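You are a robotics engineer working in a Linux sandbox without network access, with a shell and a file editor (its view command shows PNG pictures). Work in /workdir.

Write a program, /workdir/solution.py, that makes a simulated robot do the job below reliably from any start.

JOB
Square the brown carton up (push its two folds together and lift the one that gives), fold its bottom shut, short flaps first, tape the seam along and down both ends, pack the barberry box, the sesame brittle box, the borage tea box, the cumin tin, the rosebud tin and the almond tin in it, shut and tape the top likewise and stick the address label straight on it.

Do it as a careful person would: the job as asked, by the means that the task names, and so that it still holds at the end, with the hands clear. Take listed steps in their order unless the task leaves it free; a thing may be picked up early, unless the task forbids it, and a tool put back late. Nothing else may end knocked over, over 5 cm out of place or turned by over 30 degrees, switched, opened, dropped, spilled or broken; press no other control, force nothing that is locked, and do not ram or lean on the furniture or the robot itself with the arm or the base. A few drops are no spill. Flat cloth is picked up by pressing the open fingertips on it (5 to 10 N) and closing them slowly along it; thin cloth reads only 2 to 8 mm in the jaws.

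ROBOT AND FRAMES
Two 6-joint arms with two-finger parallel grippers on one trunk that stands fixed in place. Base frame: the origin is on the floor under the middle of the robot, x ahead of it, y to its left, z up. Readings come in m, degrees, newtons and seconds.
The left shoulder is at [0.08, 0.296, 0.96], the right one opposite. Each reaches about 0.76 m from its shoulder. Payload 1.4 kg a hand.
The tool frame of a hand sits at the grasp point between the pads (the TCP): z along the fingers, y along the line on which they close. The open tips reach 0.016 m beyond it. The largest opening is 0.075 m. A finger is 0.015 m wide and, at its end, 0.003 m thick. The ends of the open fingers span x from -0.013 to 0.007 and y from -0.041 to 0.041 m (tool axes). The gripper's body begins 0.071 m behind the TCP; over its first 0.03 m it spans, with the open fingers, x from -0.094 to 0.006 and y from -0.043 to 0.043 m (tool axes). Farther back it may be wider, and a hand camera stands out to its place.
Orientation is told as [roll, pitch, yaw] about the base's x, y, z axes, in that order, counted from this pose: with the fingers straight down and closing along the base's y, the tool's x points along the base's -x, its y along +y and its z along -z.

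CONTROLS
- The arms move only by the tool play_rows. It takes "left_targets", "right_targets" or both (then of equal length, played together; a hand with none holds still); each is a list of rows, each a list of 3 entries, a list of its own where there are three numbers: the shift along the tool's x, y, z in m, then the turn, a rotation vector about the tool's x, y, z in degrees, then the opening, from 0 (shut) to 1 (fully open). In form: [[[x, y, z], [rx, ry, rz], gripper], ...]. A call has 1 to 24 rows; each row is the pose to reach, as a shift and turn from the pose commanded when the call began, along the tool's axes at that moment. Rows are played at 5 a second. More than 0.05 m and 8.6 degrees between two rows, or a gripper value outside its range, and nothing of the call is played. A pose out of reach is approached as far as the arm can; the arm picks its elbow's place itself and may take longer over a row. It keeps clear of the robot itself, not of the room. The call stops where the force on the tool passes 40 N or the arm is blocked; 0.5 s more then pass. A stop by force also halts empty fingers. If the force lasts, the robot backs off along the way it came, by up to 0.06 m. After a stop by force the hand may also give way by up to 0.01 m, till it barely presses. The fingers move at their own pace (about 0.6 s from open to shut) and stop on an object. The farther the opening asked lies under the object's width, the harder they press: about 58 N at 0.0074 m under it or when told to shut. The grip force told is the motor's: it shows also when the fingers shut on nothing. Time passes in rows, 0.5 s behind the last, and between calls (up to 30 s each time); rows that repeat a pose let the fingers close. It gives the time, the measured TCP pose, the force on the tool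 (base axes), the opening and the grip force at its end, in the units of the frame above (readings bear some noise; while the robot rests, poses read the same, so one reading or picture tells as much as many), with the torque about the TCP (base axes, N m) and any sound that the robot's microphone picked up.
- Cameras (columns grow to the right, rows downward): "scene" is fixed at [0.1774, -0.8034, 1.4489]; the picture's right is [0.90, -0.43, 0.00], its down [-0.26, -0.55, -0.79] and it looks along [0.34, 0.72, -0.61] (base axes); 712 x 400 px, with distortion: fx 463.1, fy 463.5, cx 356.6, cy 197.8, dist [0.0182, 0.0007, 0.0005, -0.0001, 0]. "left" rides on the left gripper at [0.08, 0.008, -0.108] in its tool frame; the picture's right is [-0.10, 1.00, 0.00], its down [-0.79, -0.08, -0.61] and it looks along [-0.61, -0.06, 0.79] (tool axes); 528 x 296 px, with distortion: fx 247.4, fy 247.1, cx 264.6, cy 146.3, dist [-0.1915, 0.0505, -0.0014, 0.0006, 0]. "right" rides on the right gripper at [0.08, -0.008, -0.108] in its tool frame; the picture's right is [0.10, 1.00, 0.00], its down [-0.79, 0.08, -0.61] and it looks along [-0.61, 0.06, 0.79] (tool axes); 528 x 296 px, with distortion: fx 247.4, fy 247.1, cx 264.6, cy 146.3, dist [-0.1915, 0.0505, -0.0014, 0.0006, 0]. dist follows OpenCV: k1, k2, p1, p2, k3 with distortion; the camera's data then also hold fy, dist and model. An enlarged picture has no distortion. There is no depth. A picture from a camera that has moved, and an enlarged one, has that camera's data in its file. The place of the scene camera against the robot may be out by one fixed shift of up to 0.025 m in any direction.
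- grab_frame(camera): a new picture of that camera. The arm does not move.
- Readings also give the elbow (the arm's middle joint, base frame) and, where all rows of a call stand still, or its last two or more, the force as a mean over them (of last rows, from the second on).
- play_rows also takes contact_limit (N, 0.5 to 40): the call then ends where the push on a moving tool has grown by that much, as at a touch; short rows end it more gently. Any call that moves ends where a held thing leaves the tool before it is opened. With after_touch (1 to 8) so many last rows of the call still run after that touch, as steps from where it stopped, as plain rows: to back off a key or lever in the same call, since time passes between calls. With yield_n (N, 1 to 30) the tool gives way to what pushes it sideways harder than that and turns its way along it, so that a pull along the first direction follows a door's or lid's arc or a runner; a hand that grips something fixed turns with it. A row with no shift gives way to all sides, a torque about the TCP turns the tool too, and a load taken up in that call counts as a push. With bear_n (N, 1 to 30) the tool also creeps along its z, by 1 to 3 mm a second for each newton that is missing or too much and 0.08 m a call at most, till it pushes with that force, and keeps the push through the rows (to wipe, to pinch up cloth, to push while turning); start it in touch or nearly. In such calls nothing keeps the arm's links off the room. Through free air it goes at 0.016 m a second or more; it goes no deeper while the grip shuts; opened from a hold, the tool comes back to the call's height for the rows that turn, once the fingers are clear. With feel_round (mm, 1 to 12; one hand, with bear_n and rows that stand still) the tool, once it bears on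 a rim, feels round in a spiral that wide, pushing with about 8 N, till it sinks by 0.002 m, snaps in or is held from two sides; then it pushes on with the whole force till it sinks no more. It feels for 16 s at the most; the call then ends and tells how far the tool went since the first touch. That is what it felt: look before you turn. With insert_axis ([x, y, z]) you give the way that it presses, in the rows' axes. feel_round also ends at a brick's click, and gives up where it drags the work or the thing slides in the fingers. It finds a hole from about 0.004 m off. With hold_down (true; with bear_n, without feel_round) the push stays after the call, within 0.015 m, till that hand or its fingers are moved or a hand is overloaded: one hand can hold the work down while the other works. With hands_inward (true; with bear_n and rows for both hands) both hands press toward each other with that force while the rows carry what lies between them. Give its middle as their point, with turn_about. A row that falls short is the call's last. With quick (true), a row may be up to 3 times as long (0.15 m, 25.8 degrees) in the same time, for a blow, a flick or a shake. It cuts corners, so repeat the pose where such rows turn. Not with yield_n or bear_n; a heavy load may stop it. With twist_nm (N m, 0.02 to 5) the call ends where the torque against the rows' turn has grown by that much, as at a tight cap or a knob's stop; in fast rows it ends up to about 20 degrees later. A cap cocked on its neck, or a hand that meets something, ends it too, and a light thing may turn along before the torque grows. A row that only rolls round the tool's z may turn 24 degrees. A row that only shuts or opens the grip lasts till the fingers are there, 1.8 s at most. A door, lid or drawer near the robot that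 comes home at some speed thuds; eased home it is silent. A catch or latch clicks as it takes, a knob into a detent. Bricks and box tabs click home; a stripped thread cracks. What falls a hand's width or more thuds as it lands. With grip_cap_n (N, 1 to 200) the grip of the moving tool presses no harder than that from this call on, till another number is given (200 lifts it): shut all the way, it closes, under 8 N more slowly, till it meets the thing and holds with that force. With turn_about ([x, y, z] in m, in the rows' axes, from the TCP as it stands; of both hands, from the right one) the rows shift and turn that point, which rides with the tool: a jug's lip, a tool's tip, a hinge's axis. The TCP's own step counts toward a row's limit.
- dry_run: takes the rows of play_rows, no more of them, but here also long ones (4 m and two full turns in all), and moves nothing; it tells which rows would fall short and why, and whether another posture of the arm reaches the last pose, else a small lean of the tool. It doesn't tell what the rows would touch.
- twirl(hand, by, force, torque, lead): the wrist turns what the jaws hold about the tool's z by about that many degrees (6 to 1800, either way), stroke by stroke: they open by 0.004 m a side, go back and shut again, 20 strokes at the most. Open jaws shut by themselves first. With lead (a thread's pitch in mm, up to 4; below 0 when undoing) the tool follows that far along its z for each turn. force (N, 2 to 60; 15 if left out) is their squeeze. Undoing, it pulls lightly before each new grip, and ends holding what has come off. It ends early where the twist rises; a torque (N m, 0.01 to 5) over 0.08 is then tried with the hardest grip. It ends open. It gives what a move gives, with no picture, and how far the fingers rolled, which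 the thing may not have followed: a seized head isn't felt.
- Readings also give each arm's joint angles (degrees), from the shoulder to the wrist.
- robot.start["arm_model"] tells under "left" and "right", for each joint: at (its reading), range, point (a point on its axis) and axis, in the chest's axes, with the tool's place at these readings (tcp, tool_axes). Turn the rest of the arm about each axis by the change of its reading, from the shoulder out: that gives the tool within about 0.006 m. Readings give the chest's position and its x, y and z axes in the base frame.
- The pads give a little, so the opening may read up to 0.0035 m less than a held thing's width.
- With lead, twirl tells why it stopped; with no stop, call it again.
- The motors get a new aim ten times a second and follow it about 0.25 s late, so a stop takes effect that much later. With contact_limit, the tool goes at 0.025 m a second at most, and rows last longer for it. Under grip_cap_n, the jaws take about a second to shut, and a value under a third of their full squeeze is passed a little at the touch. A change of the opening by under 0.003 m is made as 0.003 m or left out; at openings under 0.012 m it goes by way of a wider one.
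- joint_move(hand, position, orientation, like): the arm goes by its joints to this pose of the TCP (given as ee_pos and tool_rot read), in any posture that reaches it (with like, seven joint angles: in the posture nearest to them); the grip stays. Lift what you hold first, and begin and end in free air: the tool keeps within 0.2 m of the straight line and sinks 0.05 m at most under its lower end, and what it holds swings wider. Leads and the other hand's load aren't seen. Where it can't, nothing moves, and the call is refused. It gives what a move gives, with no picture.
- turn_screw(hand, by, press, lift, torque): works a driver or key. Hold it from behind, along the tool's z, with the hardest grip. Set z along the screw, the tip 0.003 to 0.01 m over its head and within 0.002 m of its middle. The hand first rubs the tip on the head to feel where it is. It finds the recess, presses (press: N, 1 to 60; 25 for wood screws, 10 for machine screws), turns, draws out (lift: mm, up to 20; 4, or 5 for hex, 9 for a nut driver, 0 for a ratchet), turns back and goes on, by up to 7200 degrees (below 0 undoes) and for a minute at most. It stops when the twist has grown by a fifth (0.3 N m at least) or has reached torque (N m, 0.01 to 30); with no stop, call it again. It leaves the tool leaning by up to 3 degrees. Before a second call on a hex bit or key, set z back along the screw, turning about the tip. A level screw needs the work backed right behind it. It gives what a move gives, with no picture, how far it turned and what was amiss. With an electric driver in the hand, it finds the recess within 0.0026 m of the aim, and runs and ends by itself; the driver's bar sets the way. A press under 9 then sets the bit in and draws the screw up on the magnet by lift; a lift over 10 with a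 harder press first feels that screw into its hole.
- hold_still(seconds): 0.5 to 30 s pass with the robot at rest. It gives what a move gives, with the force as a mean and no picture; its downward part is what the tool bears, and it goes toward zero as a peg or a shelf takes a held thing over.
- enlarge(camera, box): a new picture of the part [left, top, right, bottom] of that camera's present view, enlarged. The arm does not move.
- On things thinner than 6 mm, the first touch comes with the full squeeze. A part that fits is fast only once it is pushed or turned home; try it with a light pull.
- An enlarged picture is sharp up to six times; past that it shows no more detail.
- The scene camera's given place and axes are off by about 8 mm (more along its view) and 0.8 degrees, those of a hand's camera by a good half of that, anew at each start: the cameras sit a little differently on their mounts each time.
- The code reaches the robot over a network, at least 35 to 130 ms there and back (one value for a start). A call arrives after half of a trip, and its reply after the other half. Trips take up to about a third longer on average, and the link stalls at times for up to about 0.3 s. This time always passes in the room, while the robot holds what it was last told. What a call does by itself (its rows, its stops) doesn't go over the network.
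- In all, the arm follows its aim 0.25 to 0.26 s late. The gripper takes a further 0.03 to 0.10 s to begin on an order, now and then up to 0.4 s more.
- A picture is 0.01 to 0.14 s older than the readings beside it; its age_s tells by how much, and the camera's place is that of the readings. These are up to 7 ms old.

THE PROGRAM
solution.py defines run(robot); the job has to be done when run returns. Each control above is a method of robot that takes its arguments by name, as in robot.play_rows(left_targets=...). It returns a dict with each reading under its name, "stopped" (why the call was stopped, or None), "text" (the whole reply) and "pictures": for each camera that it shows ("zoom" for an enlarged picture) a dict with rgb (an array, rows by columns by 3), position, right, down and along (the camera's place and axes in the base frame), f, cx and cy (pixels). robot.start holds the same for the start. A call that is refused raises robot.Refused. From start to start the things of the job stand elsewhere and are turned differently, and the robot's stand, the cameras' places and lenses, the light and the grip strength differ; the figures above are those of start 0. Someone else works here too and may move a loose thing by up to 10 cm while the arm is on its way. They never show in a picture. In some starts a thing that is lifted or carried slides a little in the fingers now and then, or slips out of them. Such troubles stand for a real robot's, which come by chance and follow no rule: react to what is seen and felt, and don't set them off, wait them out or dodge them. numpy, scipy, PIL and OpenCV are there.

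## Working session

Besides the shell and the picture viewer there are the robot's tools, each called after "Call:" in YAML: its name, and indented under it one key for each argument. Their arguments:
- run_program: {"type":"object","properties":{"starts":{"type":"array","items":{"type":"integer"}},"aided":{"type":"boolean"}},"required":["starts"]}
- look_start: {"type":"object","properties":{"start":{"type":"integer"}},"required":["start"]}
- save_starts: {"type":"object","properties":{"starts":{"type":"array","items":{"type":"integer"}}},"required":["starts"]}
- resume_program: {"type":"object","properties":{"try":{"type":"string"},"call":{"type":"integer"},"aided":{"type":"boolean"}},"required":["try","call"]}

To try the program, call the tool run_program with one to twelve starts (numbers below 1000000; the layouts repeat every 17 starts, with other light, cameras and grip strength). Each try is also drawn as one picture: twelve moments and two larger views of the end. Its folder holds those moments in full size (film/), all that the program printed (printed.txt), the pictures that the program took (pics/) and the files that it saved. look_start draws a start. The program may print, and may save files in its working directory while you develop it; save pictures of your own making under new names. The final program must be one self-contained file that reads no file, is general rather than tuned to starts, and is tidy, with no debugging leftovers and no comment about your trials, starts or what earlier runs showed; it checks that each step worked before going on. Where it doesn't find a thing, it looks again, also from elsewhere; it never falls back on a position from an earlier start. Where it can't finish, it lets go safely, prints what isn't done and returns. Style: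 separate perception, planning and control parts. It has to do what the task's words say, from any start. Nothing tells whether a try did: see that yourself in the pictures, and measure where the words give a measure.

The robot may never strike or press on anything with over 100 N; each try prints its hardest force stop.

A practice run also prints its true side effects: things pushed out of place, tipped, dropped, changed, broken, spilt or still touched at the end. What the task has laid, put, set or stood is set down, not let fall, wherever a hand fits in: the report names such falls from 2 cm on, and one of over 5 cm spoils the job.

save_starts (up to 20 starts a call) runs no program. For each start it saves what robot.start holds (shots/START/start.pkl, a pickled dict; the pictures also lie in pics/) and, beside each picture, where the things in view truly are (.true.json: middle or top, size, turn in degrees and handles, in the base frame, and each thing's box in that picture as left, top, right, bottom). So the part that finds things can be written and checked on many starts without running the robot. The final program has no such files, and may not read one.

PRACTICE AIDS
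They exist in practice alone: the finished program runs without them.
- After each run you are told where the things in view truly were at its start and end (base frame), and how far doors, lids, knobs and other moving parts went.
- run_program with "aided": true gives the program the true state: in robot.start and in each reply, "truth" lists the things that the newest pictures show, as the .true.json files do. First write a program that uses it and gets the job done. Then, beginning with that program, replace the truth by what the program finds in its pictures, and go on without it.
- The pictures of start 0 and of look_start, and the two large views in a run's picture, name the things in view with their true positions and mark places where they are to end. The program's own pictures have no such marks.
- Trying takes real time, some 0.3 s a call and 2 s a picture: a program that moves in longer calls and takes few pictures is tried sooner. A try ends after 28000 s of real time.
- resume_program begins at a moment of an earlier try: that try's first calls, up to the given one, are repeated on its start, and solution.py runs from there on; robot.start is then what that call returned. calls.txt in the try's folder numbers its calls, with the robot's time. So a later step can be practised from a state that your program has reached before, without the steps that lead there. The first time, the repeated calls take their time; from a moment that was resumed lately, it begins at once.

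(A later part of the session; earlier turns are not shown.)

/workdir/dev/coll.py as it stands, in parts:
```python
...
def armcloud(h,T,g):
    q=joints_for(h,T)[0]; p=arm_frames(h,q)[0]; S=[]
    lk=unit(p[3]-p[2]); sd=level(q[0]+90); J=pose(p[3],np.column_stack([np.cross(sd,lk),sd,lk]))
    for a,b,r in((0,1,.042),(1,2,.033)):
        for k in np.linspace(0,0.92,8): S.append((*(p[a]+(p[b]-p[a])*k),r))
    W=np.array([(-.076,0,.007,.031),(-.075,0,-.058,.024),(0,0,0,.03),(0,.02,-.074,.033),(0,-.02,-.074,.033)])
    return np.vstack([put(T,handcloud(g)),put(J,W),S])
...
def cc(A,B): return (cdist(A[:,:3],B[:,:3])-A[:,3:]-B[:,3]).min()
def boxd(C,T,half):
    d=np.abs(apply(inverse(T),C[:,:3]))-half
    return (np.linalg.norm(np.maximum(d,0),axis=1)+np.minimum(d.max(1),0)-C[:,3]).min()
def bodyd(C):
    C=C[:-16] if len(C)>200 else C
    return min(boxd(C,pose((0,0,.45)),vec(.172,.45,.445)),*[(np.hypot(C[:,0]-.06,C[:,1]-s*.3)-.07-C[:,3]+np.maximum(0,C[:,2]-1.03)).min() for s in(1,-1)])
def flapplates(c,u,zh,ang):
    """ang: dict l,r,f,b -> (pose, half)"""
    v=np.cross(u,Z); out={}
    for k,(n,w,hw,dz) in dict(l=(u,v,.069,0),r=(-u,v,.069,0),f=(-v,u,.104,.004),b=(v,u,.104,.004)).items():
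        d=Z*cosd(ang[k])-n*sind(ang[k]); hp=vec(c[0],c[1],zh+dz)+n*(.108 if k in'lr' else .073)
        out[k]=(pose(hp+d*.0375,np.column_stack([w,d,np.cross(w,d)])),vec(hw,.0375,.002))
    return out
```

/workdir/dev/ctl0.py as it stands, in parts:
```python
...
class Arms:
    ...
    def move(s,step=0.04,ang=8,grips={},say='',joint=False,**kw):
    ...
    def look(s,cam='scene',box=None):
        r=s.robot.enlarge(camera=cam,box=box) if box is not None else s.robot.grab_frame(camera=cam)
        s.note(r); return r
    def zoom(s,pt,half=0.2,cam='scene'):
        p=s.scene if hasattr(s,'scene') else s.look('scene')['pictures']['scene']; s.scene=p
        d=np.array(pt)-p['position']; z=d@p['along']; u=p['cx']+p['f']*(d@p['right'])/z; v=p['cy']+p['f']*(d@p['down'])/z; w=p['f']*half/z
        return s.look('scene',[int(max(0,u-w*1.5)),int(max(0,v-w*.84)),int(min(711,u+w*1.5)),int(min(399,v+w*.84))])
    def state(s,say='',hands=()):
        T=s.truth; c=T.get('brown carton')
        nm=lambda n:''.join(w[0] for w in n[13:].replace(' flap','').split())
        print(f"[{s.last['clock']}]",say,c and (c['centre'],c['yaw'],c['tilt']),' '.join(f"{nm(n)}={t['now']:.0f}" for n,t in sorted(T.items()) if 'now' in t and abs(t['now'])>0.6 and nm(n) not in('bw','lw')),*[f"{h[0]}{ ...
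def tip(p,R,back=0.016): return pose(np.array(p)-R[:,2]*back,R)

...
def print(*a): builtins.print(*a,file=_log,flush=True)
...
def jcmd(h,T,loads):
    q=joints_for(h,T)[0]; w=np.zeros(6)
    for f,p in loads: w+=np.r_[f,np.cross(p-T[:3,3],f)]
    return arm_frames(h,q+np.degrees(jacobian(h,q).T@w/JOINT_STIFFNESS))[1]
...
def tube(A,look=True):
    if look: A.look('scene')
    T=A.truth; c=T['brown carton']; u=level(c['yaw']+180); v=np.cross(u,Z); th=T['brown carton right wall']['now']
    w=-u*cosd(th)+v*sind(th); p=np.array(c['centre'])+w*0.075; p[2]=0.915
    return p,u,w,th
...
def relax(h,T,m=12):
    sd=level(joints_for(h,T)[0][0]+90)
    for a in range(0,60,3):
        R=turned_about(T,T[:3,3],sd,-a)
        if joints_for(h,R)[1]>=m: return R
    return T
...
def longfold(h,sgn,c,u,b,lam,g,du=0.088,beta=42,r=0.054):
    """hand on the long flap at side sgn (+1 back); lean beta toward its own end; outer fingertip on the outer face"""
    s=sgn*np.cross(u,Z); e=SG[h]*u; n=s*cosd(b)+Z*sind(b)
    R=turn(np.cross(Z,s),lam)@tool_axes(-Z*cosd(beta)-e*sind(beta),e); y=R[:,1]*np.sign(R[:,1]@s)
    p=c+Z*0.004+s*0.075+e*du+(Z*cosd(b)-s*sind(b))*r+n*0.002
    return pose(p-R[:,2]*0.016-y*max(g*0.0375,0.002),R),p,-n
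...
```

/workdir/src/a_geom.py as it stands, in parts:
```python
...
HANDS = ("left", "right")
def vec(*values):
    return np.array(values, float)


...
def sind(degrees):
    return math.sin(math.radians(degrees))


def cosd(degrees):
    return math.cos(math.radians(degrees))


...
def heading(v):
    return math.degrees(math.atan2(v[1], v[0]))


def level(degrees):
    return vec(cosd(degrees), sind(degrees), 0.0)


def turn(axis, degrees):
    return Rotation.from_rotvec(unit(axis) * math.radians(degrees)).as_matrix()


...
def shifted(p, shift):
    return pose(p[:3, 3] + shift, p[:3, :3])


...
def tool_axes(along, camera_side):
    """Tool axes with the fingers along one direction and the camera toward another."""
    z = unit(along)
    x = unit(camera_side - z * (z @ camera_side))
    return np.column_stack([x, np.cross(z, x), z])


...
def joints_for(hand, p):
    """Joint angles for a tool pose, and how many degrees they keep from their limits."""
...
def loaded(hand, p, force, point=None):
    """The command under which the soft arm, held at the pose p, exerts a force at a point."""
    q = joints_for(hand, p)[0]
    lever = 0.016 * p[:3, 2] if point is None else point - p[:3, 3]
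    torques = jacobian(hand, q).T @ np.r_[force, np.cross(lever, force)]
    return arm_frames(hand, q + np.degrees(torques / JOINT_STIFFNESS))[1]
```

```bash
cd /workdir; cat src/a_geom.py; cat dev/ctl0.py
```

```text
import math

import cv2
import numpy as np
from scipy import ndimage, optimize
from scipy.spatial.transform import Rotation

# ======================================================================================
# Geometry
# ======================================================================================

X, Y, Z = np.eye(3)
FINGERS_DOWN = np.diag([-1.0, 1.0, -1.0])
HANDS = ("left", "right")


def vec(*values):
    return np.array(values, float)


def unit(v):
    return np.asarray(v, float) / np.linalg.norm(v)


def sind(degrees):
    return math.sin(math.radians(degrees))


def cosd(degrees):
    return math.cos(math.radians(degrees))


def wrap(degrees, period=360.0):
    return (degrees + period / 2) % period - period / 2


def heading(v):
    return math.degrees(math.atan2(v[1], v[0]))


def level(degrees):
    return vec(cosd(degrees), sind(degrees), 0.0)


def turn(axis, degrees):
    return Rotation.from_rotvec(unit(axis) * math.radians(degrees)).as_matrix()


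def turn_vector(matrix):
    """The rotation vector of a matrix, in degrees."""
    return Rotation.from_matrix(matrix[:3, :3]).as_rotvec(degrees=True)


def pose(position=(0.0, 0.0, 0.0), axes=np.eye(3)):
    result = np.eye(4)
    result[:3, :3], result[:3, 3] = axes, position
    return result


def inverse(p):
    return pose(-p[:3, :3].T @ p[:3, 3], p[:3, :3].T)


def apply(p, points):
    return np.asarray(points, float) @ p[:3, :3].T + p[:3, 3]


def shifted(p, shift):
    return pose(p[:3, 3] + shift, p[:3, :3])


def turned_about(p, point, axis, degrees):
    r = turn(axis, degrees)
    return pose(point + r @ (p[:3, 3] - point), r @ p[:3, :3])


def blend(a, b, share):
    step = Rotation.from_rotvec(turn_vector(a[:3, :3].T @ b[:3, :3]) * share, degrees=True)
    return pose(a[:3, 3] + (b[:3, 3] - a[:3, 3]) * share, a[:3, :3] @ step.as_matrix())


def gap(a, b):
    """Distance and angle between two poses."""
    return np.linalg.norm(a[:3, 3] - b[:3, 3]), np.linalg.norm(turn_vector(a[:3, :3].T @ b[:3, :3]))


def tool_axes(along, camera_side):
    """Tool axes with the fingers along one direction and the camera toward another."""
    z = unit(along)
    x = unit(camera_side - z * (z @ camera_side))
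    return np.column_stack([x, np.cross(z, x), z])


def from_angles(roll, pitch, yaw):
    return Rotation.from_euler("xyz", [roll, pitch, yaw], degrees=True).as_matrix() @ FINGERS_DOWN


# ======================================================================================
# The arms' kinematics: base yaw, shoulder, elbow, wrist pitch, wrist yaw, roll
# ======================================================================================

ARM_BASE = {"left": vec(0.06, 0.3, 0.96), "right": vec(0.06, -0.3, 0.96)}
SHOULDER_OUT, UPPER_ARM, FOREARM, FOREARM_BEND, WRIST_LINK = 0.02, 0.264, 0.2524, 13.77, 0.074
WRIST_TO_TCP = vec(0.044, 0.0, 0.1666)
JOINT_LOW = vec(-140, -88, 2, -88, -88, -118)
JOINT_HIGH = vec(140, 118, 175, 88, 88, 118)


def joints_for(hand, p):
    """Joint angles for a tool pose, and how many degrees they keep from their limits."""
    wrist = p[:3, 3] - p[:3, :3] @ WRIST_TO_TCP - ARM_BASE[hand]
    yaw = heading(wrist)
    out, side = level(yaw), level(yaw + 90)
    z = p[:3, 2]
    swing = math.degrees(math.asin(max(-1.0, min(1.0, z @ side))))
    pitch = math.degrees(math.atan2(z @ out, z[2]))
    pitch += 360 * (pitch < -60)
    r = wrist @ out - SHOULDER_OUT - WRIST_LINK * sind(pitch)
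    h = wrist[2] - WRIST_LINK * cosd(pitch)
    cosine = (r * r + h * h - UPPER_ARM ** 2 - FOREARM ** 2) / (2 * UPPER_ARM * FOREARM)
    bend = math.degrees(math.acos(max(-1.0, min(1.0, cosine))))
    shoulder = math.degrees(math.atan2(r, h) - math.atan2(FOREARM * sind(bend), UPPER_ARM + FOREARM * cosd(bend)))
    elbow = bend + FOREARM_BEND
    x0 = -sind(pitch) * Z + cosd(pitch) * out
    roll = math.degrees(math.atan2(np.cross(z, x0) @ p[:3, 0], x0 @ p[:3, 0]))
    q = vec(yaw, shoulder, elbow, pitch - shoulder - elbow, swing, roll)
    stretch = (UPPER_ARM + FOREARM - math.hypot(r, h)) * 1000
    return q, min(np.min(q - JOINT_LOW), np.min(JOINT_HIGH - q), stretch)


def arm_frames(hand, q):
    """Shoulder, elbow, wrist pitch and wrist points, and the tool pose, for joint angles."""
    out, side = level(q[0]), level(q[0] + 90)

    def link(angle):
        return sind(angle) * out + cosd(angle) * Z

    pitch = q[1] + q[2] + q[3]
    shoulder = ARM_BASE[hand] + SHOULDER_OUT * out
    elbow = shoulder + UPPER_ARM * link(q[1])
    knuckle = elbow + FOREARM * link(q[1] + q[2] - FOREARM_BEND)
    wrist = knuckle + WRIST_LINK * link(pitch)
    z = cosd(q[4]) * link(pitch) + sind(q[4]) * side
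    x0 = link(pitch + 90)
    x = cosd(q[5]) * x0 + sind(q[5]) * np.cross(z, x0)
    axes = np.column_stack([x, np.cross(z, x), z])
    return np.array([shoulder, elbow, knuckle, wrist]), pose(wrist + axes @ WRIST_TO_TCP, axes)


def reach_margin(hand, poses):
    return min(joints_for(hand, p)[1] for p in poses)


JOINT_STIFFNESS = vec(78, 78, 78, 11, 11, 10)


def jacobian(hand, q):
    here = arm_frames(hand, q)[1]
    columns = []
    for step in np.eye(6) * 0.01:
        there = arm_frames(hand, q + step)[1]
        columns.append(np.r_[np.degrees(there[:3, 3] - here[:3, 3]), turn_vector(there[:3, :3] @ here[:3, :3].T)])
    return np.column_stack(columns) / 0.01


def loaded(hand, p, force, point=None):
    """The command under which the soft arm, held at the pose p, exerts a force at a point."""
    q = joints_for(hand, p)[0]
    lever = 0.016 * p[:3, 2] if point is None else point - p[:3, 3]
    torques = jacobian(hand, q).T @ np.r_[force, np.cross(lever, force)]
    return arm_frames(hand, q + np.degrees(torques / JOINT_STIFFNESS))[1]

# ---- exploration control
import time, pickle
np.set_printoptions(precision=4,suppress=True,linewidth=160)
REC=[]
class Stop(Exception): pass
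class Arms:
    verbose=False; strict=True
    def __init__(s,robot):
        s.robot=robot; s.last=robot.start
        if 'left_ee_pos' not in s.last: s.last=robot.hold_still(seconds=0.5)
        s.cmd={h:s.meas(h) for h in HANDS}
        s.grip={h:(0.0 if s.last[h+'_grip_force']>5 else min(1.0,s.last[h+'_grip_width']/0.075)) for h in HANDS}
        if 'CMD0' in globals(): s.cmd=dict(CMD0); s.grip=dict(GRIP0 or s.grip)
        s.truth={}; s.note(s.last)
    def note(s,r):
        for t in r.get('truth',[]): s.truth[t['name']]=t
    def meas(s,h): return pose(s.last[h+'_ee_pos'],from_angles(*s.last[h+'_tool_rot']))
    def force(s,h): return np.array(s.last[h+'_ft_force'])
    def play(s,paths,grips={},say='',**kw):
        n=max(len(p) for p in paths.values())
        for k in range(0,n,24):
            args={}; ends={}
            for h,p in paths.items():
                p=(list(p)+[p[-1]]*(n-len(p)))[k:k+24]; inv=inverse(s.cmd[h]); s.grip[h]=grips.get(h,s.grip[h])
                args[h+'_targets']=[[[float(x) for x in (inv@t)[:3,3]],[float(x) for x in turn_vector(inv@t)],float(s.grip[h])] for t in p]; ends[h]=p[-1]
            r=s.robot.play_rows(**args,**kw); s.last=r; s.note(r)
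            extra=[l for l in r['text'].split('\n') if not l.startswith(('left_','right_','chest','clock','left joints','right joints'))]
            bad=r['stopped'] or any('short' in l for l in extra)
            for h in paths: s.cmd[h]=s.meas(h) if bad else ends[h]
            if bad or s.verbose: print(f"[{r['clock']}] {say}",*[f"{h[0]} {np.array(r[h+'_ee_pos'])} err{np.round((s.meas(h)[:3,3]-ends[h][:3,3])*1000,1)} {gap(s.meas(h),ends[h])[1]:.1f}d F{s.force(h)} w{r[h+'_grip_width']}" for h in paths],(r['stopped'] or '')[:70],*[l[:150] for l in extra if l!=r['stopped']])
            REC.append((r['clock'],{h:s.cmd[h].copy() for h in HANDS},{k:v for k,v in r.items() if k not in('text','pictures')},bool(bad),dict(s.grip))); pickle.dump(REC,open('moves.pkl','wb'))
            if bad and not r['stopped'] and s.strict: raise Stop()
            if bad: break
        return r
    def line(s,a,way,step=0.04,ang=8):
        out=[]
        for b in way:
            d,t=gap(a,b); n=int(max(1,math.ceil(d/step-1e-6),math.ceil(t/ang-1e-6)))
            out+=[blend(a,b,k/n) for k in range(1,n+1)]; a=b
        return out
    def jline(s,h,a,b):
        qa,qb=joints_for(h,a)[0],joints_for(h,b)[0]
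        pts=[arm_frames(h,qa+(qb-qa)*k/200)[1] for k in range(1,200)]+[b]; out=[]; prev=a
        for i,p in enumerate(pts):
            if i==len(pts)-1 or gap(prev,pts[i+1])[0]>0.04 or gap(prev,pts[i+1])[1]>7.5: out.append(p); prev=p
        return out
    def move(s,step=0.04,ang=8,grips={},say='',joint=False,**kw):
        paths={}
        for h in HANDS:
            if h in kw:
                w=kw.pop(h); w=[w] if isinstance(w,np.ndarray) else w
                m=reach_margin(h,w)
                if m<1: print('  !! margin',h,m,[joints_for(h,t)[0].round() for t in w if joints_for(h,t)[1]<1][:1])
                if joint:
                    paths[h]=[]; a=s.cmd[h]
                    for b in w: paths[h]+=s.jline(h,a,b); a=b
                else: paths[h]=s.line(s.cmd[h],w,step,ang)
        return s.play(paths,grips,say,**kw)
    def fix(s,h,T):
        e=T[:3,3]-s.meas(h)[:3,3]
        return s.move(**{h:shifted(s.cmd[h],e)},say='fix')
    def setgrip(s,h,g,**kw): return s.play({h:[s.cmd[h]]},{h:g},'grip',**kw)
    def look(s,cam='scene',box=None):
        r=s.robot.enlarge(camera=cam,box=box) if box is not None else s.robot.grab_frame(camera=cam)
        s.note(r); return r
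    def zoom(s,pt,half=0.2,cam='scene'):
        p=s.scene if hasattr(s,'scene') else s.look('scene')['pictures']['scene']; s.scene=p
        d=np.array(pt)-p['position']; z=d@p['along']; u=p['cx']+p['f']*(d@p['right'])/z; v=p['cy']+p['f']*(d@p['down'])/z; w=p['f']*half/z
        return s.look('scene',[int(max(0,u-w*1.5)),int(max(0,v-w*.84)),int(min(711,u+w*1.5)),int(min(399,v+w*.84))])
    def state(s,say='',hands=()):
        T=s.truth; c=T.get('brown carton')
        nm=lambda n:''.join(w[0] for w in n[13:].replace(' flap','').split())
        print(f"[{s.last['clock']}]",say,c and (c['centre'],c['yaw'],c['tilt']),' '.join(f"{nm(n)}={t['now']:.0f}" for n,t in sorted(T.items()) if 'now' in t and abs(t['now'])>0.6 and nm(n) not in('bw','lw')),*[f"{h[0]}{s.meas(h)[:3,3]} F{s.force(h)}" for h in hands])
def tip(p,R,back=0.016): return pose(np.array(p)-R[:,2]*back,R)

import builtins
_log=open('log.txt','w')
def print(*a): builtins.print(*a,file=_log,flush=True)
def zoomat(A,cam,pt,w):
    p=A.look(cam)['pictures'][cam]
    d=np.array(pt)-p['position']; z=d@p['along']; x=d@p['right']/z; y=d@p['down']/z; s=1+p['dist'][0]*(x*x+y*y)+p['dist'][1]*(x*x+y*y)**2
    u=p['cx']+p['f']*x*s; v=p['cy']+p['f']*y*s
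    H,W=p['rgb'].shape[:2]; u=min(max(u,w),W-w-1); v=min(max(v,w*.56),H-w*.56-1)
    return A.look(cam,[int(u-w),int(v-w*.56),int(u+w),int(v+w*.56)])
def cframe(A):
    T=A.truth; g=lambda n:T.get('brown carton '+n)
    u=unit(np.array((g('front bottom flap') or {}).get('axis',[0,0,0]))-np.array((g('back bottom flap') or {}).get('axis',[0,0,0]))*0+1e-9)
    v=-unit(np.array((g('right wall') or g('left wall') or g('back wall'))['axis']))
    u=unit(u-v*(u@v))
    return pose(T['brown carton']['centre'],np.column_stack([u,v,np.cross(v,u)*1.0]))
def clamp(hand,c,u,lam,p,cam=-1,out=0.0):
    s=1 if hand=='left' else -1
    v=np.cross(u,Z); n=-Z*cosd(p)+v*sind(p)
    z=-s*u*sind(lam)+n*cosd(lam)
    return pose(c+s*u*(0.11+out)-z*0.016,tool_axes(z,-s*u*cam))
SG={'left':1,'right':-1}
def lean(hand,u,lam,p=0):
    v=np.cross(u,Z); n=-Z*cosd(p)+v*sind(p)
    return tool_axes(-SG[hand]*u*sind(lam)+n*cosd(lam),-v*cosd(p)-Z*sind(p))
def flapgrip(hand,u,e,beta):
    v=np.cross(u,Z); s=-SG[hand]
    return tool_axes((v*cosd(e)-Z*sind(e))*cosd(beta)+s*u*sind(beta),-s*u)
def side(hand,u,lam,cam=1): return clamp(hand,vec(0,0,0),u,lam,0,cam)[:3,:3]
def centre(A):
    T=A.truth; return (np.array(T['brown carton']['centre'])+T['brown carton back wall']['centre'])/2
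def twist(h,hinge,u,a,beta,r=0.055):
    s=SG[h]*u; v=np.cross(u,Z); d=Z*cosd(a)-s*sind(a)
    return pose(hinge+d*r,tool_axes(-d*cosd(beta)+v*sind(beta),-v))
def gunframe(t):
    R=turn(Z,t['yaw']); c=np.array(t['centre']); c[2]=0.77
    return pose(c-R@vec(-0.1425,0.0515,0),R)
def gungrip(flip,tau=0,gx=-0.185,gz=-0.002):
    return pose((gx,0.037,gz),tool_axes(-Z*cosd(tau)+X*sind(tau),X if flip else -X))
def gundown(P,H,psi):
    t=level(H); gx=-Z*cosd(psi)-t*sind(psi); gy=-t*cosd(psi)+Z*sind(psi)
    return pose(P,np.column_stack([gx,gy,np.cross(gx,gy)]))
def jcmd(h,T,loads):
    q=joints_for(h,T)[0]; w=np.zeros(6)
    for f,p in loads: w+=np.r_[f,np.cross(p-T[:3,3],f)]
    return arm_frames(h,q+np.degrees(jacobian(h,q).T@w/JOINT_STIFFNESS))[1]
GW=4.4; GC=vec(-0.125,0.045,0)
def guncmd(G,F,push=vec(0,0,0)): return jcmd('right',G@F,[(Z*GW,apply(G,GC)),(push,G[:3,3])])
def gunstate(A,F,say='',H=None):
    G=A.meas('right')@inverse(F); t=level(H) if H is not None else X
    print(f"[{A.last['clock']}] {say} roller{G[:3,3]} psi{math.degrees(math.atan2(-G[:3,0]@t,-G[2,0])):.1f} side{math.degrees(math.asin(G[2,2])):.1f} F{A.force('right')} M{A.last['right_wrist_torque']}",*[l for l in A.last['text'].split('\n') if not l.startswith(('left_','right_','chest','clock','left joints','right joints'))])
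def tube(A,look=True):
    if look: A.look('scene')
    T=A.truth; c=T['brown carton']; u=level(c['yaw']+180); v=np.cross(u,Z); th=T['brown carton right wall']['now']
    w=-u*cosd(th)+v*sind(th); p=np.array(c['centre'])+w*0.075; p[2]=0.915
    return p,u,w,th
def tilted(u,lam,beta,cam=None):
    """fingers down; hand leans toward +u by lam, toward -v (robot) by beta"""
    v=np.cross(u,Z); z=unit(-Z-u*math.tan(math.radians(lam))+v*math.tan(math.radians(beta)))
    return tool_axes(z,-v if cam is None else cam)
def pinch(h,c,u,w,beta=32):
    return pose(c+SG[h]*u*0.108+Z*0.058,tool_axes(-Z*cosd(beta)+w*sind(beta),-w))
def shortpush(h,c,u,a,r=0.06,dv=-0.015,beta=20):
    s=SG[h]*u; v=np.cross(u,Z); n=s*cosd(a)+Z*sind(a); lam=np.interp(a,[0,60,120],[20,20,8])
    return tip(c+s*0.108+v*dv+(Z*cosd(a)-s*sind(a))*r+n*0.005,tilted(u,SG[h]*lam,beta)),-n
def relax(h,T,m=12):
    sd=level(joints_for(h,T)[0][0]+90)
    for a in range(0,60,3):
        R=turned_about(T,T[:3,3],sd,-a)
        if joints_for(h,R)[1]>=m: return R
    return T
def foldpose(h,c,u,a,lam,beta,g,r=0.052,dv=0.0):
    """outer fingertip on the outer face of the short flap; lam>0 leans outward"""
    s=SG[h]*u; v=np.cross(u,Z); n=s*cosd(a)+Z*sind(a)
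    R=turn(np.cross(Z,s),lam)@tool_axes(-Z*cosd(beta)+v*sind(beta),-v); y=R[:,1]*np.sign(R[:,1]@s)
    p=c+s*0.108+v*dv+(Z*cosd(a)-s*sind(a))*r+n*0.002
    return pose(p-R[:,2]*0.016-y*max(g*0.0375,0.002),R),p,-n
def foldrow(h,c,u,a,g,dv=0.0,F=None):
    lam=np.interp(a,[0,12,30,70,130],[0,-5,8,14,8]); beta=np.interp(a,[20,80],[32,21])
    T,p,n=foldpose(h,c,u,a,lam,beta,g,dv=dv); F=np.interp(a,[0,14,90],[0,4.5,7]) if F is None else F
    return loaded(h,T,n*F,p),n*F,T
def backpinch(c,u,du=0.065,lam=36):
    return pose(c+u*du+np.cross(u,Z)*0.075+Z*0.068,tool_axes(-Z*cosd(lam)-u*sind(lam),u))
def longrow(h,c,u,b,F,r=0.058,lam=28,beta=32,du=0.0):
    s=SG[h]*np.cross(u,Z); n=s*cosd(b)+Z*sind(b)
    R=turn(np.cross(Z,s),lam)@tool_axes(-Z*cosd(beta)-u*sind(beta),u)
    p=c+Z*0.004+s*0.075+u*du+(Z*cosd(b)-s*sind(b))*r+n*0.004
    return loaded(h,tip(p,R),-n*F)
def spanrow(c,u,b,F,du=0.075,r=0.055,beta=30):
    R=tool_axes(-Z*cosd(beta)-u*sind(beta),u); half=0.075-r*sind(b)+0.002*cosd(b)
    return loaded('left',tip(c+u*du+Z*(0.004+r*cosd(b)+0.005),R),-Z*F),min(1,half/0.0375)
def longfold(h,sgn,c,u,b,lam,g,du=0.088,beta=42,r=0.054):
    """hand on the long flap at side sgn (+1 back); lean beta toward its own end; outer fingertip on the outer face"""
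    s=sgn*np.cross(u,Z); e=SG[h]*u; n=s*cosd(b)+Z*sind(b)
    R=turn(np.cross(Z,s),lam)@tool_axes(-Z*cosd(beta)-e*sind(beta),e); y=R[:,1]*np.sign(R[:,1]@s)
    p=c+Z*0.004+s*0.075+e*du+(Z*cosd(b)-s*sind(b))*r+n*0.002
    return pose(p-R[:,2]*0.016-y*max(g*0.0375,0.002),R),p,-n
def spanshort(c,u,depth,dv=-0.025,beta=22,lam=0,sgn=-1):
    v=np.cross(u,Z); R=turn(np.cross(Z,u),lam)@tool_axes(-Z*cosd(beta)-sgn*v*sind(beta),sgn*v)
    return tip(c-sgn*v*dv-Z*depth,R)
```

```bash
cd /workdir; cat dev/c1.py; echo ------; cat dev/c2.py; echo -----; cat dev/mk.sh dev/off.py dev/coll.py dev/show.py dev/log.sh; echo; cat runs/035_start13/log.txt; cat runs/035_start13/calls.txt | tail -50 | cut -c1-150
```

```text
def run(robot):
    A=Arms(robot); A.setgrip('right',1.0); A.move(right=shifted(turned_about(A.cmd['right'],A.cmd['right'][:3,3],Y,-15),Z*0.08))
    c,u,w,th=tube(A); A.state('free')
    pin=lambda h,c,u,w: shifted(pinch(h,c,u,w),Z*0.008-w*0.008)
    P={h:pin(h,c,u,w) for h in HANDS}
    A.move(**{h:relax(h,shifted(P[h],Z*0.08)) for h in HANDS},joint=True,grips={'left':0.6,'right':0.6})
    A.move(**{h:[relax(h,shifted(P[h],Z*0.04),6),P[h]] for h in HANDS},step=0.02); A.move(**P,grips={'left':0,'right':0},grip_cap_n=25); A.move(**P); A.state('pinched',HANDS)
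    c2=vec(0.42,0,0.915); u2=level(95)
    W={h:[] for h in HANDS}
    for k in np.linspace(0,1,9)[1:]:
        uu=level(heading(u)+(95-heading(u))*k); t=th+(90-th)*k; ww=-uu*cosd(t)+np.cross(uu,Z)*sind(t)
        for h in HANDS: W[h].append(pin(h,c+(c2-c)*k+Z*0.008*(k<1),uu,ww))
    A.move(**W,step=0.015)
    dv=0; v=np.cross(u2,Z)
    for k in range(3):
        th=tube(A)[3]; A.state('square',HANDS); dv+=(90-th)*0.0036
        if abs(90-th)<1: break
        A.move(**{h:shifted(W[h][-1],SG[h]*v*dv/2) for h in HANDS})
    h,o='left','right'; PR=A.cmd[o]
    for a,g in ((6,0),(12,0),(18,0.25),(30,0.55),(45,0.55),(60,0.55),(75,0.55),(90,0.55),(105,0.55),(120,0.55),(135,0.55)):
        C,f,T=foldrow(h,c2,u2,a,g,dv/2); f[2]=0
        A.move(left=C,right=loaded(o,PR,-f-Z*4),grips={h:g},step=0.008); A.state(a,HANDS[:1])
    A.zoom(c2,0.15)
    A.move(left=[foldrow(h,c2,u2,a,g,dv/2,0)[0] for a in(110,90,70,50,35)],step=0.015); A.state('up'); A.zoom(c2,0.15)
------
def run(robot):
    A=Arms(robot); c,u,w,th=tube(A); A.state('start',HANDS)
    bp=lambda c,u: longfold('left',1,c,u,0,0,0,0.085,50,0.05)[0]
    B=bp(c,u)
    A.move(left=[shifted(A.cmd['left'],Z*0.06),relax('left',shifted(B,Z*0.06))],grips={'left':0.6}); A.move(left=[relax('left',shifted(B,Z*0.04),5),B],step=0.02); A.setgrip('left',0.0); A.move(left=B); A.state('anchored',HANDS); print(A.last['left_grip_width'])
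    c2=vec(0.42,0,0.915); u2=level(95); h,o='right','left'; dv=-0.005
    for aa in (((6,0),(12,0)),((18,0.25),),((30,0.55),(45,0.55),(60,0.55),(75,0.55),(90,0.55),(105,0.55),(120,0.55))):
        R=[foldrow(h,c2,u2,a,g,dv) for a,g in aa]; g=aa[0][1]
        A.move(right=[r[0] for r in R],left=[loaded(o,B,-r[1]*vec(1,1,0)-Z*4) for r in R],grips={h:g},step=0.008)
    A.state('over',HANDS[1:])
    A.move(right=[foldrow(h,c2,u2,a,g,dv,0)[0] for a in(110,90,70,50,35)],left=B,step=0.015); A.move(right=shifted(A.cmd[h],Z*0.07)); A.move(right=pose((0.33,-0.25,1.0),from_angles(0,-25,0)),joint=True,grips={h:1})
    c,u,w,th=tube(A); A.state('up')
    c3=vec(0.44,0,0.915); u3=level(150)
    A.move(left=[bp(c+(c3-c)*k+Z*0.002*(k<1),level(heading(u)+(150-heading(u))*k)) for k in np.linspace(0.1,1,10)],step=0.015)
    c,u,w,th=tube(A); A.state('turned'); print(c)
    S=spanshort(c,u,0.012,-0.022,25,0)
    A.move(right=shifted(S,-S[:3,2]*0.08+Z*0.04),joint=True); A.move(right=[shifted(S,-S[:3,2]*0.08),S],step=0.015); A.state('span',HANDS); A.look('right')
    h='left'
    for b,lam,g,F in ((10,-13,0,0),(20,-26,0,0),(36,-42,0,0),(45,-25,0.45,7),(60,-5,0.45,8),(75,5,0.45,9),(90,15,0,12)):
        T,p,n=longfold(h,1,c3,u3,b,lam,g,0.085,50,0.05)
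        A.move(left=loaded(h,T,n*F-Z*(8 if b<70 else 3),p),grips={h:g},step=0.008,ang=5); A.state(b,HANDS)
        if b==36: A.zoom(c,0.15)
    A.zoom(c,0.15)
    A.move(right=shifted(S,-S[:3,2]*0.1),step=0.015); A.state('out',HANDS)
-----
#!/bin/bash
# usage: mk.sh exp.py [try call] -> solution.py for exploration
cd /workdir; cat src/a_geom.py dev/ctl0.py "$1" > solution.py; [ -n "$2" ] && python3 dev/res.py $2 $3 >> solution.py; python3 -m py_compile solution.py
cat >> solution.py <<'EOT'
_run=run
def run(robot):
    try: _run(robot)
    except Stop: print('STOP')
EOT
import os
exec(open('/workdir/src/a_geom.py').read())
_s=open('/workdir/dev/ctl0.py').read().replace("open('log.txt','w')","__import__('sys').stdout"); exec(_s)
exec(open('/workdir/dev/coll.py').read())
# offline clearance model: clouds of (x,y,z,r)
from scipy.spatial.distance import cdist
def _boxpts(lo,hi,step):
    g=[np.linspace(a,b,max(2,int(round((b-a)/step))+1)) for a,b in zip(lo,hi)]
    P=np.array(np.meshgrid(*g,indexing='ij')).reshape(3,-1).T
    m=np.zeros(len(P),bool)
    for k in range(3): m|=(P[:,k]==lo[k])|(P[:,k]==hi[k])
    return np.c_[P[m],np.zeros(m.sum())]
_H={}
def handcloud(g):
    if g in _H: return _H[g]
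    o=g*37.5; P=[]
    for z in np.linspace(16,-60,11):
        xm=np.interp(-z,[-16,24,39,50],[-8,-40,-62,-95]); t=min(23,2+21*(16-z)/61)
        for x in np.linspace(xm,6,max(2,int((6-xm)/14)+1)):
            for s in(-1,1): P+=[(x,s*o,z,0),(x,s*(o+t),z,0)]
    P=np.vstack([P,_boxpts((-95,-41,-85),(6,41,-62),16),[(-44,0,z,28) for z in(-100,-120,-140)],[(x,0,-120,6) for x in range(-10,80,12)],[(92,0,-115,16)]])
    _H[g]=P/1000; return _H[g]
def put(T,C): return np.c_[apply(T,C[:,:3]),C[:,3]]
def armcloud(h,T,g):
    q=joints_for(h,T)[0]; p=arm_frames(h,q)[0]; S=[]
    lk=unit(p[3]-p[2]); sd=level(q[0]+90); J=pose(p[3],np.column_stack([np.cross(sd,lk),sd,lk]))
    for a,b,r in((0,1,.042),(1,2,.033)):
        for k in np.linspace(0,0.92,8): S.append((*(p[a]+(p[b]-p[a])*k),r))
    W=np.array([(-.076,0,.007,.031),(-.075,0,-.058,.024),(0,0,0,.03),(0,.02,-.074,.033),(0,-.02,-.074,.033)])
    return np.vstack([put(T,handcloud(g)),put(J,W),S])
_G=[(0,0,z,.012) for z in(-.015,0,.015)]+[(-.012,.0256,z,0) for z in(-.024,0,.024)]+[(-.1064+.0545*cosd(a),.0605+.0545*sind(a),z,0) for a in range(0,360,15) for z in(-.03,0,.026)]+[(x,.037,0,.017) for x in np.linspace(-.17,-.285,8)]+[(x,-x*.08-.012,-.03,0) for x in np.linspace(0,-.17,10)]
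GUNC=np.array(_G)
def cc(A,B): return (cdist(A[:,:3],B[:,:3])-A[:,3:]-B[:,3]).min()
def boxd(C,T,half):
    d=np.abs(apply(inverse(T),C[:,:3]))-half
    return (np.linalg.norm(np.maximum(d,0),axis=1)+np.minimum(d.max(1),0)-C[:,3]).min()
def bodyd(C):
    C=C[:-16] if len(C)>200 else C
    return min(boxd(C,pose((0,0,.45)),vec(.172,.45,.445)),*[(np.hypot(C[:,0]-.06,C[:,1]-s*.3)-.07-C[:,3]+np.maximum(0,C[:,2]-1.03)).min() for s in(1,-1)])
def flapplates(c,u,zh,ang):
    """ang: dict l,r,f,b -> (pose, half)"""
    v=np.cross(u,Z); out={}
    for k,(n,w,hw,dz) in dict(l=(u,v,.069,0),r=(-u,v,.069,0),f=(-v,u,.104,.004),b=(v,u,.104,.004)).items():
        d=Z*cosd(ang[k])-n*sind(ang[k]); hp=vec(c[0],c[1],zh+dz)+n*(.108 if k in'lr' else .073)
        out[k]=(pose(hp+d*.0375,np.column_stack([w,d,np.cross(w,d)])),vec(hw,.0375,.002))
    return out
import sys,glob
sys.path.insert(0,'/workdir/dev')
from mont import mont
d=sorted(glob.glob('/workdir/runs/*'))[-1] if len(sys.argv)<4 else glob.glob('/workdir/runs/'+sys.argv[3]+'*')[0]
f=[x for x in sorted(glob.glob(d+'/pics/*.png')) if '/000_' not in x and '_scene' not in x][-int(__import__('os').environ.get('N',99)):]
mont(f,'/workdir/view/a.png',int(sys.argv[1]),float(sys.argv[2]),[x.split('/')[-1] for x in f]); print(d,len(f))
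#!/bin/bash
cd /workdir; d=$(ls -d runs/${1}* | tail -1); echo $d; cat $(find $d -name log.txt) | cut -c1-260; tail -n 12 $d/printed.txt

[117.1] start ([0.342, -0.006, 0.868], -84.0, 90) lb=90 lt=-1 rb=2 rt=1 rw=87 l[0.4194 0.0602 0.9747] F[ 2.9 -2.3  0.8] r[ 0.4092 -0.123   0.975 ] F[-0.4  1.6  2.4]
[125.9] anchored ([0.339, -0.01, 0.868], -83.0, 90) bb=1 ft=1 lb=90 lt=-1 rb=3 rt=1 rw=87 l[0.483  0.1026 0.9764] F[ 0.9  0.1 -0.6] r[ 0.4088 -0.1246  0.9751] F[-0.5  1.5  1.5]
0.0029
[134.0] over ([0.34, -0.003, 0.866], -83.0, 90) lb=78 lt=-1 rb=131 rt=1 rw=87 r[ 0.4082 -0.0598  0.8995] F[2.9 2.4 3.6]
[139.7] up ([0.34, -0.007, 0.866], -83.0, 90) lb=78 lt=-1 rb=87 rt=1 rw=87
[142.4] turned ([0.394, -0.066, 0.867], -30.0, 90) bb=-1 lb=78 lt=-1 rb=87 rt=1 rw=87
[ 0.4344 -0.0028  0.915 ]
[147.3] span ([0.396, -0.064, 0.866], -29.0, 90) lb=91 lt=-1 rb=88 rt=1 rw=87 l[0.39   0.1173 0.9729] F[2.8 0.1 0.6] r[ 0.4205 -0.0305  0.9293] F[-0.5 -0.4  1.6]
[149.6] 10 ([0.396, -0.064, 0.867], -28.0, 90) bb=11 lb=91 lt=-1 rb=89 rt=1 rw=88 l[0.3816 0.1091 0.9701] F[0.3 1.  6.8] r[ 0.4203 -0.0303  0.9293] F[-0.2 -0.9  2.5]
[150.8] 20 ([0.396, -0.064, 0.866], -28.0, 90) bb=23 lb=93 lt=-1 rb=90 rt=1 rw=88 l[0.3769 0.0985 0.9675] F[-0.6  1.7  8.3] r[ 0.4203 -0.0301  0.9273] F[ 0.1 -0.2  2.1]
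[152.3] 36 ([0.396, -0.064, 0.866], -28.0, 90) bb=40 lb=93 lt=-1 rb=90 rt=1 rw=87 l[0.371  0.0859 0.9597] F[-1.  -0.6  5.7] r[ 0.4205 -0.03    0.9273] F[-0.4 -1.2  1.9]
[154.6] 45 ([0.39, -0.093, 0.866], -24.0, 90) bb=26 ft=7 lb=93 lt=-1 rb=90 rt=1 rw=87 l[0.3497 0.0676 0.9338] F[1.1 0.1 8.9] r[ 0.4207 -0.0304  0.9272] F[-0.3 -0.8  0.4]
[156.0] 60 ([0.39, -0.098, 0.866], -22.0, 90) bb=17 ft=6 lb=93 lt=-1 rb=90 rt=1 rw=87 l[0.3448 0.0707 0.927 ] F[3.9 0.3 8.9] r[ 0.4208 -0.0304  0.9271] F[-0.4  0.3  1.6]
[157.0] 75 ([0.39, -0.098, 0.866], -22.0, 90) bb=17 ft=6 lb=93 lt=-1 rb=90 rt=1 rw=87 l[0.3526 0.0689 0.9289] F[ 1.7  1.2 10. ] r[ 0.4208 -0.0304  0.927 ] F[-1.3 -1.2  1.7]
[159.0] 90 ([0.379, -0.099, 0.881], -25.0, 96) bb=-7 ft=1 lb=130 lt=-1 rb=95 rt=1 rw=87 l[0.3606 0.0873 0.9107] F[ 1.7  1.5 14. ] r[ 0.4217 -0.0301  0.9271] F[ 0.6 -0.4  2.5]
[161.1] out ([0.379, -0.098, 0.882], -25.0, 96) bb=-6 ft=1 lb=130 lt=-1 rb=95 rt=1 rw=87 l[0.3612 0.0888 0.9102] F[-0.3  1.9 13.2] r[ 0.3995 -0.0643  1.0042] F[-0.5 -0.2 -1.5]
72 96.4 s play_rows
73 98.6 s play_rows
74 98.9 s grab_frame
75 99.7 s play_rows
76 99.8 s grab_frame
77 100.6 s play_rows
78 100.7 s grab_frame
79 101.9 s play_rows
80 103.1 s play_rows
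81 104.2 s play_rows
82 105.5 s play_rows
83 106.5 s play_rows
84 107.7 s play_rows
85 108.9 s play_rows
86 110.1 s play_rows
87 111.3 s play_rows
88 112.5 s play_rows
89 113.7 s play_rows
90 113.8 s grab_frame
91 114.0 s enlarge
92 117.0 s play_rows
93 117.1 s enlarge
94 117.2 s grab_frame
95 120.6 s play_rows
96 121.8 s play_rows
97 125.1 s play_rows
98 125.9 s play_rows
99 128.5 s play_rows
100 129.6 s play_rows
101 134.0 s play_rows
102 136.8 s play_rows
103 137.8 s play_rows
104 139.7 s play_rows
105 139.8 s grab_frame
106 142.4 s play_rows
107 142.5 s grab_frame
108 144.9 s play_rows
109 147.3 s play_rows
110 147.4 s grab_frame
111 149.6 s play_rows
112 150.8 s play_rows
113 152.3 s play_rows
114 152.4 s grab_frame
115 152.5 s enlarge
116 154.6 s play_rows
117 156.0 s play_rows
118 157.0 s play_rows
119 159.0 s play_rows
120 159.1 s enlarge
121 161.1 s play_rows
```

View /workdir/start0/pics/000_scene.png

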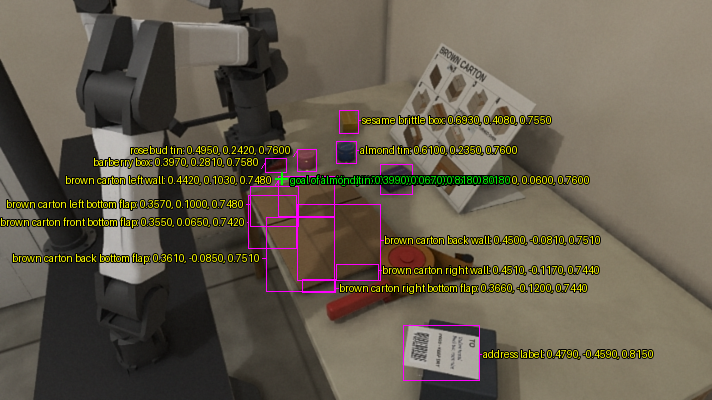

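```bash
cd /workdir; ls runs/035_start13/pics; N=3 python3 dev/show.py 2 0.9; cat dev/res.py dev/mont.py; grep -rl "zoom" runs/002_start13/pics/*.json | head; ls runs/002_start13/pics runs/003_start12/pics
```

```text
118_zoom.json
118_zoom.png
119_scene.json
119_scene.png
132_scene.json
132_scene.png
134_scene.json
134_scene.png
137_right.json
137_right.png
142_scene.json
142_scene.png
143_zoom.json
143_zoom.png
148_zoom.json
148_zoom.png
/workdir/runs/035_start13 3
import sys,glob,pickle,numpy as np
d=glob.glob('/workdir/runs/'+sys.argv[1]+'*')[0]; call=int(sys.argv[2])
t=[float(l.split()[1]) for l in open(d+'/calls.txt') if l.split() and l.split()[0]==str(call)][0]
R=pickle.load(open(glob.glob(d+'/**/moves.pkl',recursive=True)[0],'rb'))
r=[x for x in R if x[0]<=t+0.06][-1]
print('CMD0={'+','.join(f"'{h}':np.array({r[1][h].tolist()})" for h in r[1])+'}')
print('GRIP0=',r[4] if len(r)>4 else None)
import sys
from PIL import Image, ImageDraw
def mont(files,out,cols=3,scale=1.0,labels=None):
    ims=[Image.open(f).convert('RGB') if isinstance(f,str) else f for f in files]
    if scale!=1: ims=[i.resize((int(i.width*scale),int(i.height*scale)),Image.LANCZOS) for i in ims]
    w=max(i.width for i in ims);h=max(i.height for i in ims)
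    rows=(len(ims)+cols-1)//cols
    M=Image.new('RGB',(w*cols,h*rows))
    for k,i in enumerate(ims):
        M.paste(i,((k%cols)*w,(k//cols)*h))
        t=labels[k] if labels else (files[k][-40:] if isinstance(files[k],str) else str(k))
        ImageDraw.Draw(M).text(((k%cols)*w+3,(k//cols)*h+3),t,fill=(0,255,255))
    M.save(out)
if __name__=='__main__':
    mont(sys.argv[4:],sys.argv[1],int(sys.argv[2]),float(sys.argv[3]))
runs/002_start13/pics:
000_left.json
000_left.png
000_right.json
000_right.png
000_scene.json
000_scene.png
001_zoom.json
001_zoom.png
002_zoom.json
002_zoom.png
003_zoom.json
003_zoom.png
004_zoom.json
004_zoom.png

runs/003_start12/pics:
000_left.json
000_left.png
000_right.json
000_right.png
000_scene.json
000_scene.png
003_right.json
003_right.png
004_zoom.json
004_zoom.png
006_right.json
006_right.png
007_zoom.json
007_zoom.png
010_left.json
010_left.png
011_zoom.json
011_zoom.png
012_zoom.json
012_zoom.png
013_zoom.json
013_zoom.png
014_zoom.json
014_zoom.png
```

View /workdir/view/a.png

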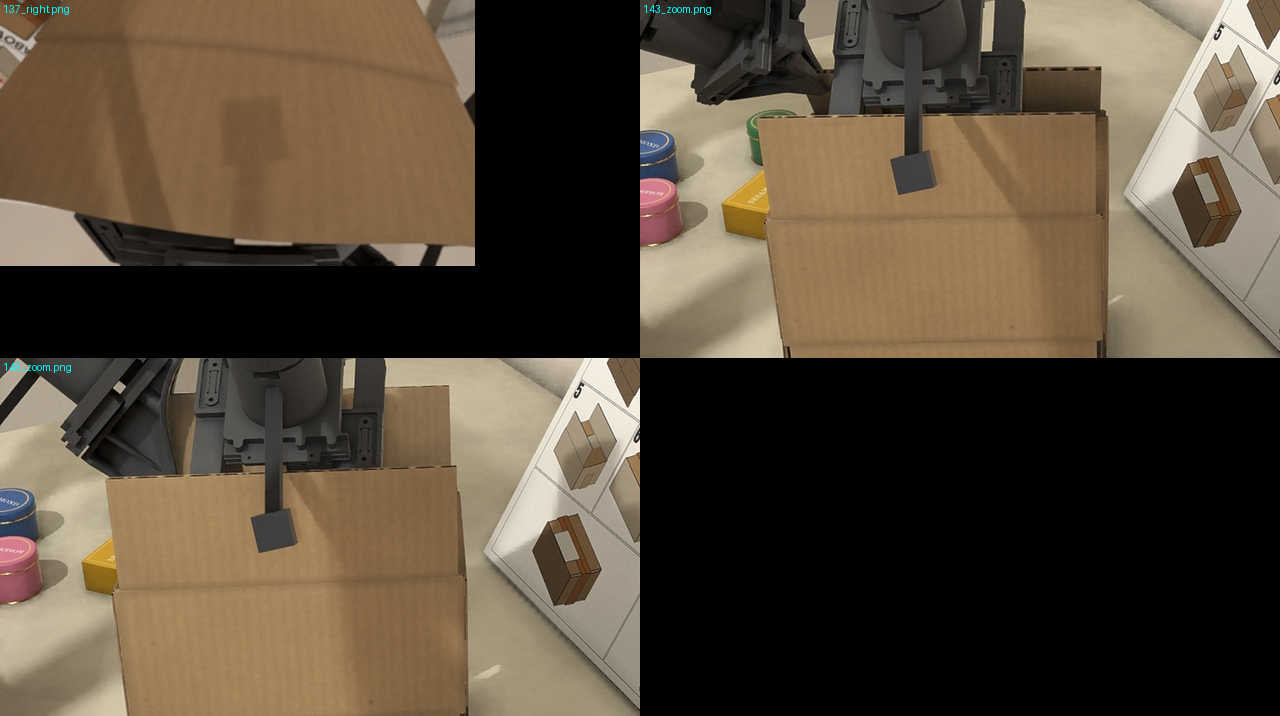

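```bash
cd /workdir; cat >> dev/ctl0.py <<'EOT'
def frontpush(c,u,b,du,lam,beta,cam,r=0.058):
    s=-np.cross(u,Z); n=s*cosd(b)+Z*sind(b)
    R=turn(np.cross(Z,s),lam)@tool_axes(-Z*cosd(beta)-u*sind(beta),level(heading(u)+cam))
    p=c+Z*0.004+s*0.075+u*du+(Z*cosd(b)-s*sind(b))*r+n*0.004
    return tip(p,R),p,-n
EOT
cat > /tmp/s.py <<'EOT'
exec(open('/workdir/dev/off.py').read())
import itertools
for zc in (0.915,0.84):
  c=vec(0.44,0,zc); u=level(150)
  L=longfold('left',1,c,u,36,-42,0,0.085,50,0.05)[0]; LC=armcloud('left',L,0)
  LP=[longfold('left',1,c,u,b,lam,0.55,0.085,be,0.05)[0] for b,lam,be in((45,-20,45),(70,0,40),(90,0,35))]; LPC=[armcloud('left',T,0.55) for T in LP]
  print([round(joints_for('left',T)[1]) for T in [L]+LP])
  res=[]
  for du,lam,beta,cam in itertools.product((-0.04,-0.02,0,0.02),(25,35,45),(-15,0,15),(0,45,90,135,180,270)):
    m=99;d=9;e=9
    for b in(0,30,60,90):
        T=frontpush(c,u,b,du,lam,beta,cam)[0]; m=min(m,joints_for('right',T)[1])
    if m<5: continue
    for b in(0,30,60,90):
        T=frontpush(c,u,b,du,lam,beta,cam)[0]; C=armcloud('right',T,0); d=min(d,cc(C,LC),bodyd(C)+0.01)
        P=flapplates(c,u,zc,dict(l=90,r=90,f=b,b=40)); e=min(e,boxd(C,*P['b']),boxd(C[C[:,2]>T[2,3]],*P['f'])+0.01)
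    d2=min(cc(C,x) for x in LPC)
    res.append((round(min(d,d2,e*2),3),du,lam,beta,cam,round(m),round(d,3),round(d2,3),round(e,3)))
  for r in sorted(res,reverse=True)[:6]: print(r)
  for r in sorted([r for r in res if r[1]>=0],reverse=True)[:6]: print('  ',r)
EOT
python3 /tmp/s.py | sed 's/np.float64//g'
```

```text
[43, 56, 58, 61]
((0.038), -0.04, 45, 0, 0, 57, (0.038), (0.043), (0.02))
((0.033), -0.04, 25, 0, 90, 26, (0.075), (0.046), (0.017))
((0.031), 0.02, 45, -15, 0, 46, (0.038), (0.048), (0.016))
((0.031), 0, 45, -15, 0, 46, (0.048), (0.051), (0.016))
((0.031), -0.02, 45, -15, 0, 43, (0.059), (0.057), (0.016))
((0.031), -0.04, 45, -15, 0, 39, (0.073), (0.067), (0.016))
   ((0.031), 0.02, 45, -15, 0, 46, (0.038), (0.048), (0.016))
   ((0.031), 0, 45, -15, 0, 46, (0.048), (0.051), (0.016))
   ((0.03), 0, 35, -15, 0, 32, (0.036), (0.03), (0.015))
   ((0.028), 0, 25, -15, 90, 16, (0.057), (0.028), (0.014))
   ((0.023), 0.02, 45, 0, 0, 53, (0.023), (0.03), (0.02))
   ((0.023), 0.02, 35, -15, 0, 35, (0.023), (0.027), (0.015))
[39, 45, 47, 51]
((0.038), -0.04, 45, 0, 0, 57, (0.038), (0.043), (0.02))
((0.033), -0.04, 25, 0, 90, 43, (0.075), (0.046), (0.017))
((0.031), 0.02, 45, -15, 0, 46, (0.038), (0.048), (0.016))
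((0.031), 0, 45, -15, 0, 46, (0.048), (0.051), (0.016))
((0.031), -0.02, 45, -15, 0, 45, (0.059), (0.057), (0.016))
((0.031), -0.04, 45, -15, 0, 44, (0.073), (0.067), (0.016))
   ((0.031), 0.02, 45, -15, 0, 46, (0.038), (0.048), (0.016))
   ((0.031), 0, 45, -15, 0, 46, (0.048), (0.051), (0.016))
   ((0.03), 0, 35, -15, 0, 48, (0.036), (0.03), (0.015))
   ((0.028), 0, 25, -15, 90, 33, (0.057), (0.028), (0.014))
   ((0.023), 0.02, 45, 0, 0, 47, (0.023), (0.03), (0.02))
   ((0.023), 0.02, 35, -15, 0, 51, (0.023), (0.027), (0.015))
```

```bash
cd /workdir; cat > dev/c3.py <<'EOT'
def run(robot):
    A=Arms(robot); c,u,w,th=tube(A); A.state('start',HANDS)
    c3=vec(0.44,0,0.915); u3=level(150); v=np.cross(u3,Z)
    S=A.cmd['right']
    L,p,n=longfold('left',1,c3,u3,36,-42,0,0.085,50,0.05); LC=A.cmd['left']
    A.move(right=shifted(S,-S[:3,2]*0.11),step=0.015); A.look(); A.state('out',HANDS)
    T0=frontpush(c,u,0,0,42,-12,0)[0]
    A.move(right=[relax('right',shifted(T0,Z*0.05-v*0.03)),shifted(T0,-v*0.02)],joint=True,grips={'right':0})
    for b,F in ((0,0),(10,4),(25,6),(45,7),(65,8),(80,10),(90,14)):
        T,pp,nn=frontpush(c,u,b,0,42,-12,0); f=nn*F
        A.move(right=loaded('right',T,f,pp),left=jcmd('left',L,[(-Z*8,p),(-f*vec(1,1,0),pp)]),step=0.008); A.look(); A.state(b,HANDS[1:])
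    A.zoom(c,0.15); TR=T; pr=pp
    for b,lam,be,g,F in ((38,-42,50,0,0),(42,-30,50,0.3,5),(50,-15,45,0.55,6),(62,0,42,0.55,7),(76,0,38,0.55,9),(90,0,35,0.55,16)):
        T,p,n=longfold('left',1,c3,u3,b,lam,g,0.085,be,0.05); f=n*F
        A.move(left=loaded('left',T,f,p),right=loaded('right',TR,-Z*14-f*vec(1,1,0)*0.7,pr),grips={'left':g},step=0.008,ang=5); A.look(); A.state(b,HANDS)
    A.zoom(c,0.15)
    A.move(right=shifted(TR,-TR[:3,2]*0.1),step=0.015); A.look(); A.state('out',HANDS); A.zoom(c,0.15)
EOT
dev/mk.sh dev/c3.py 035 115
```

```text
(no output)
```

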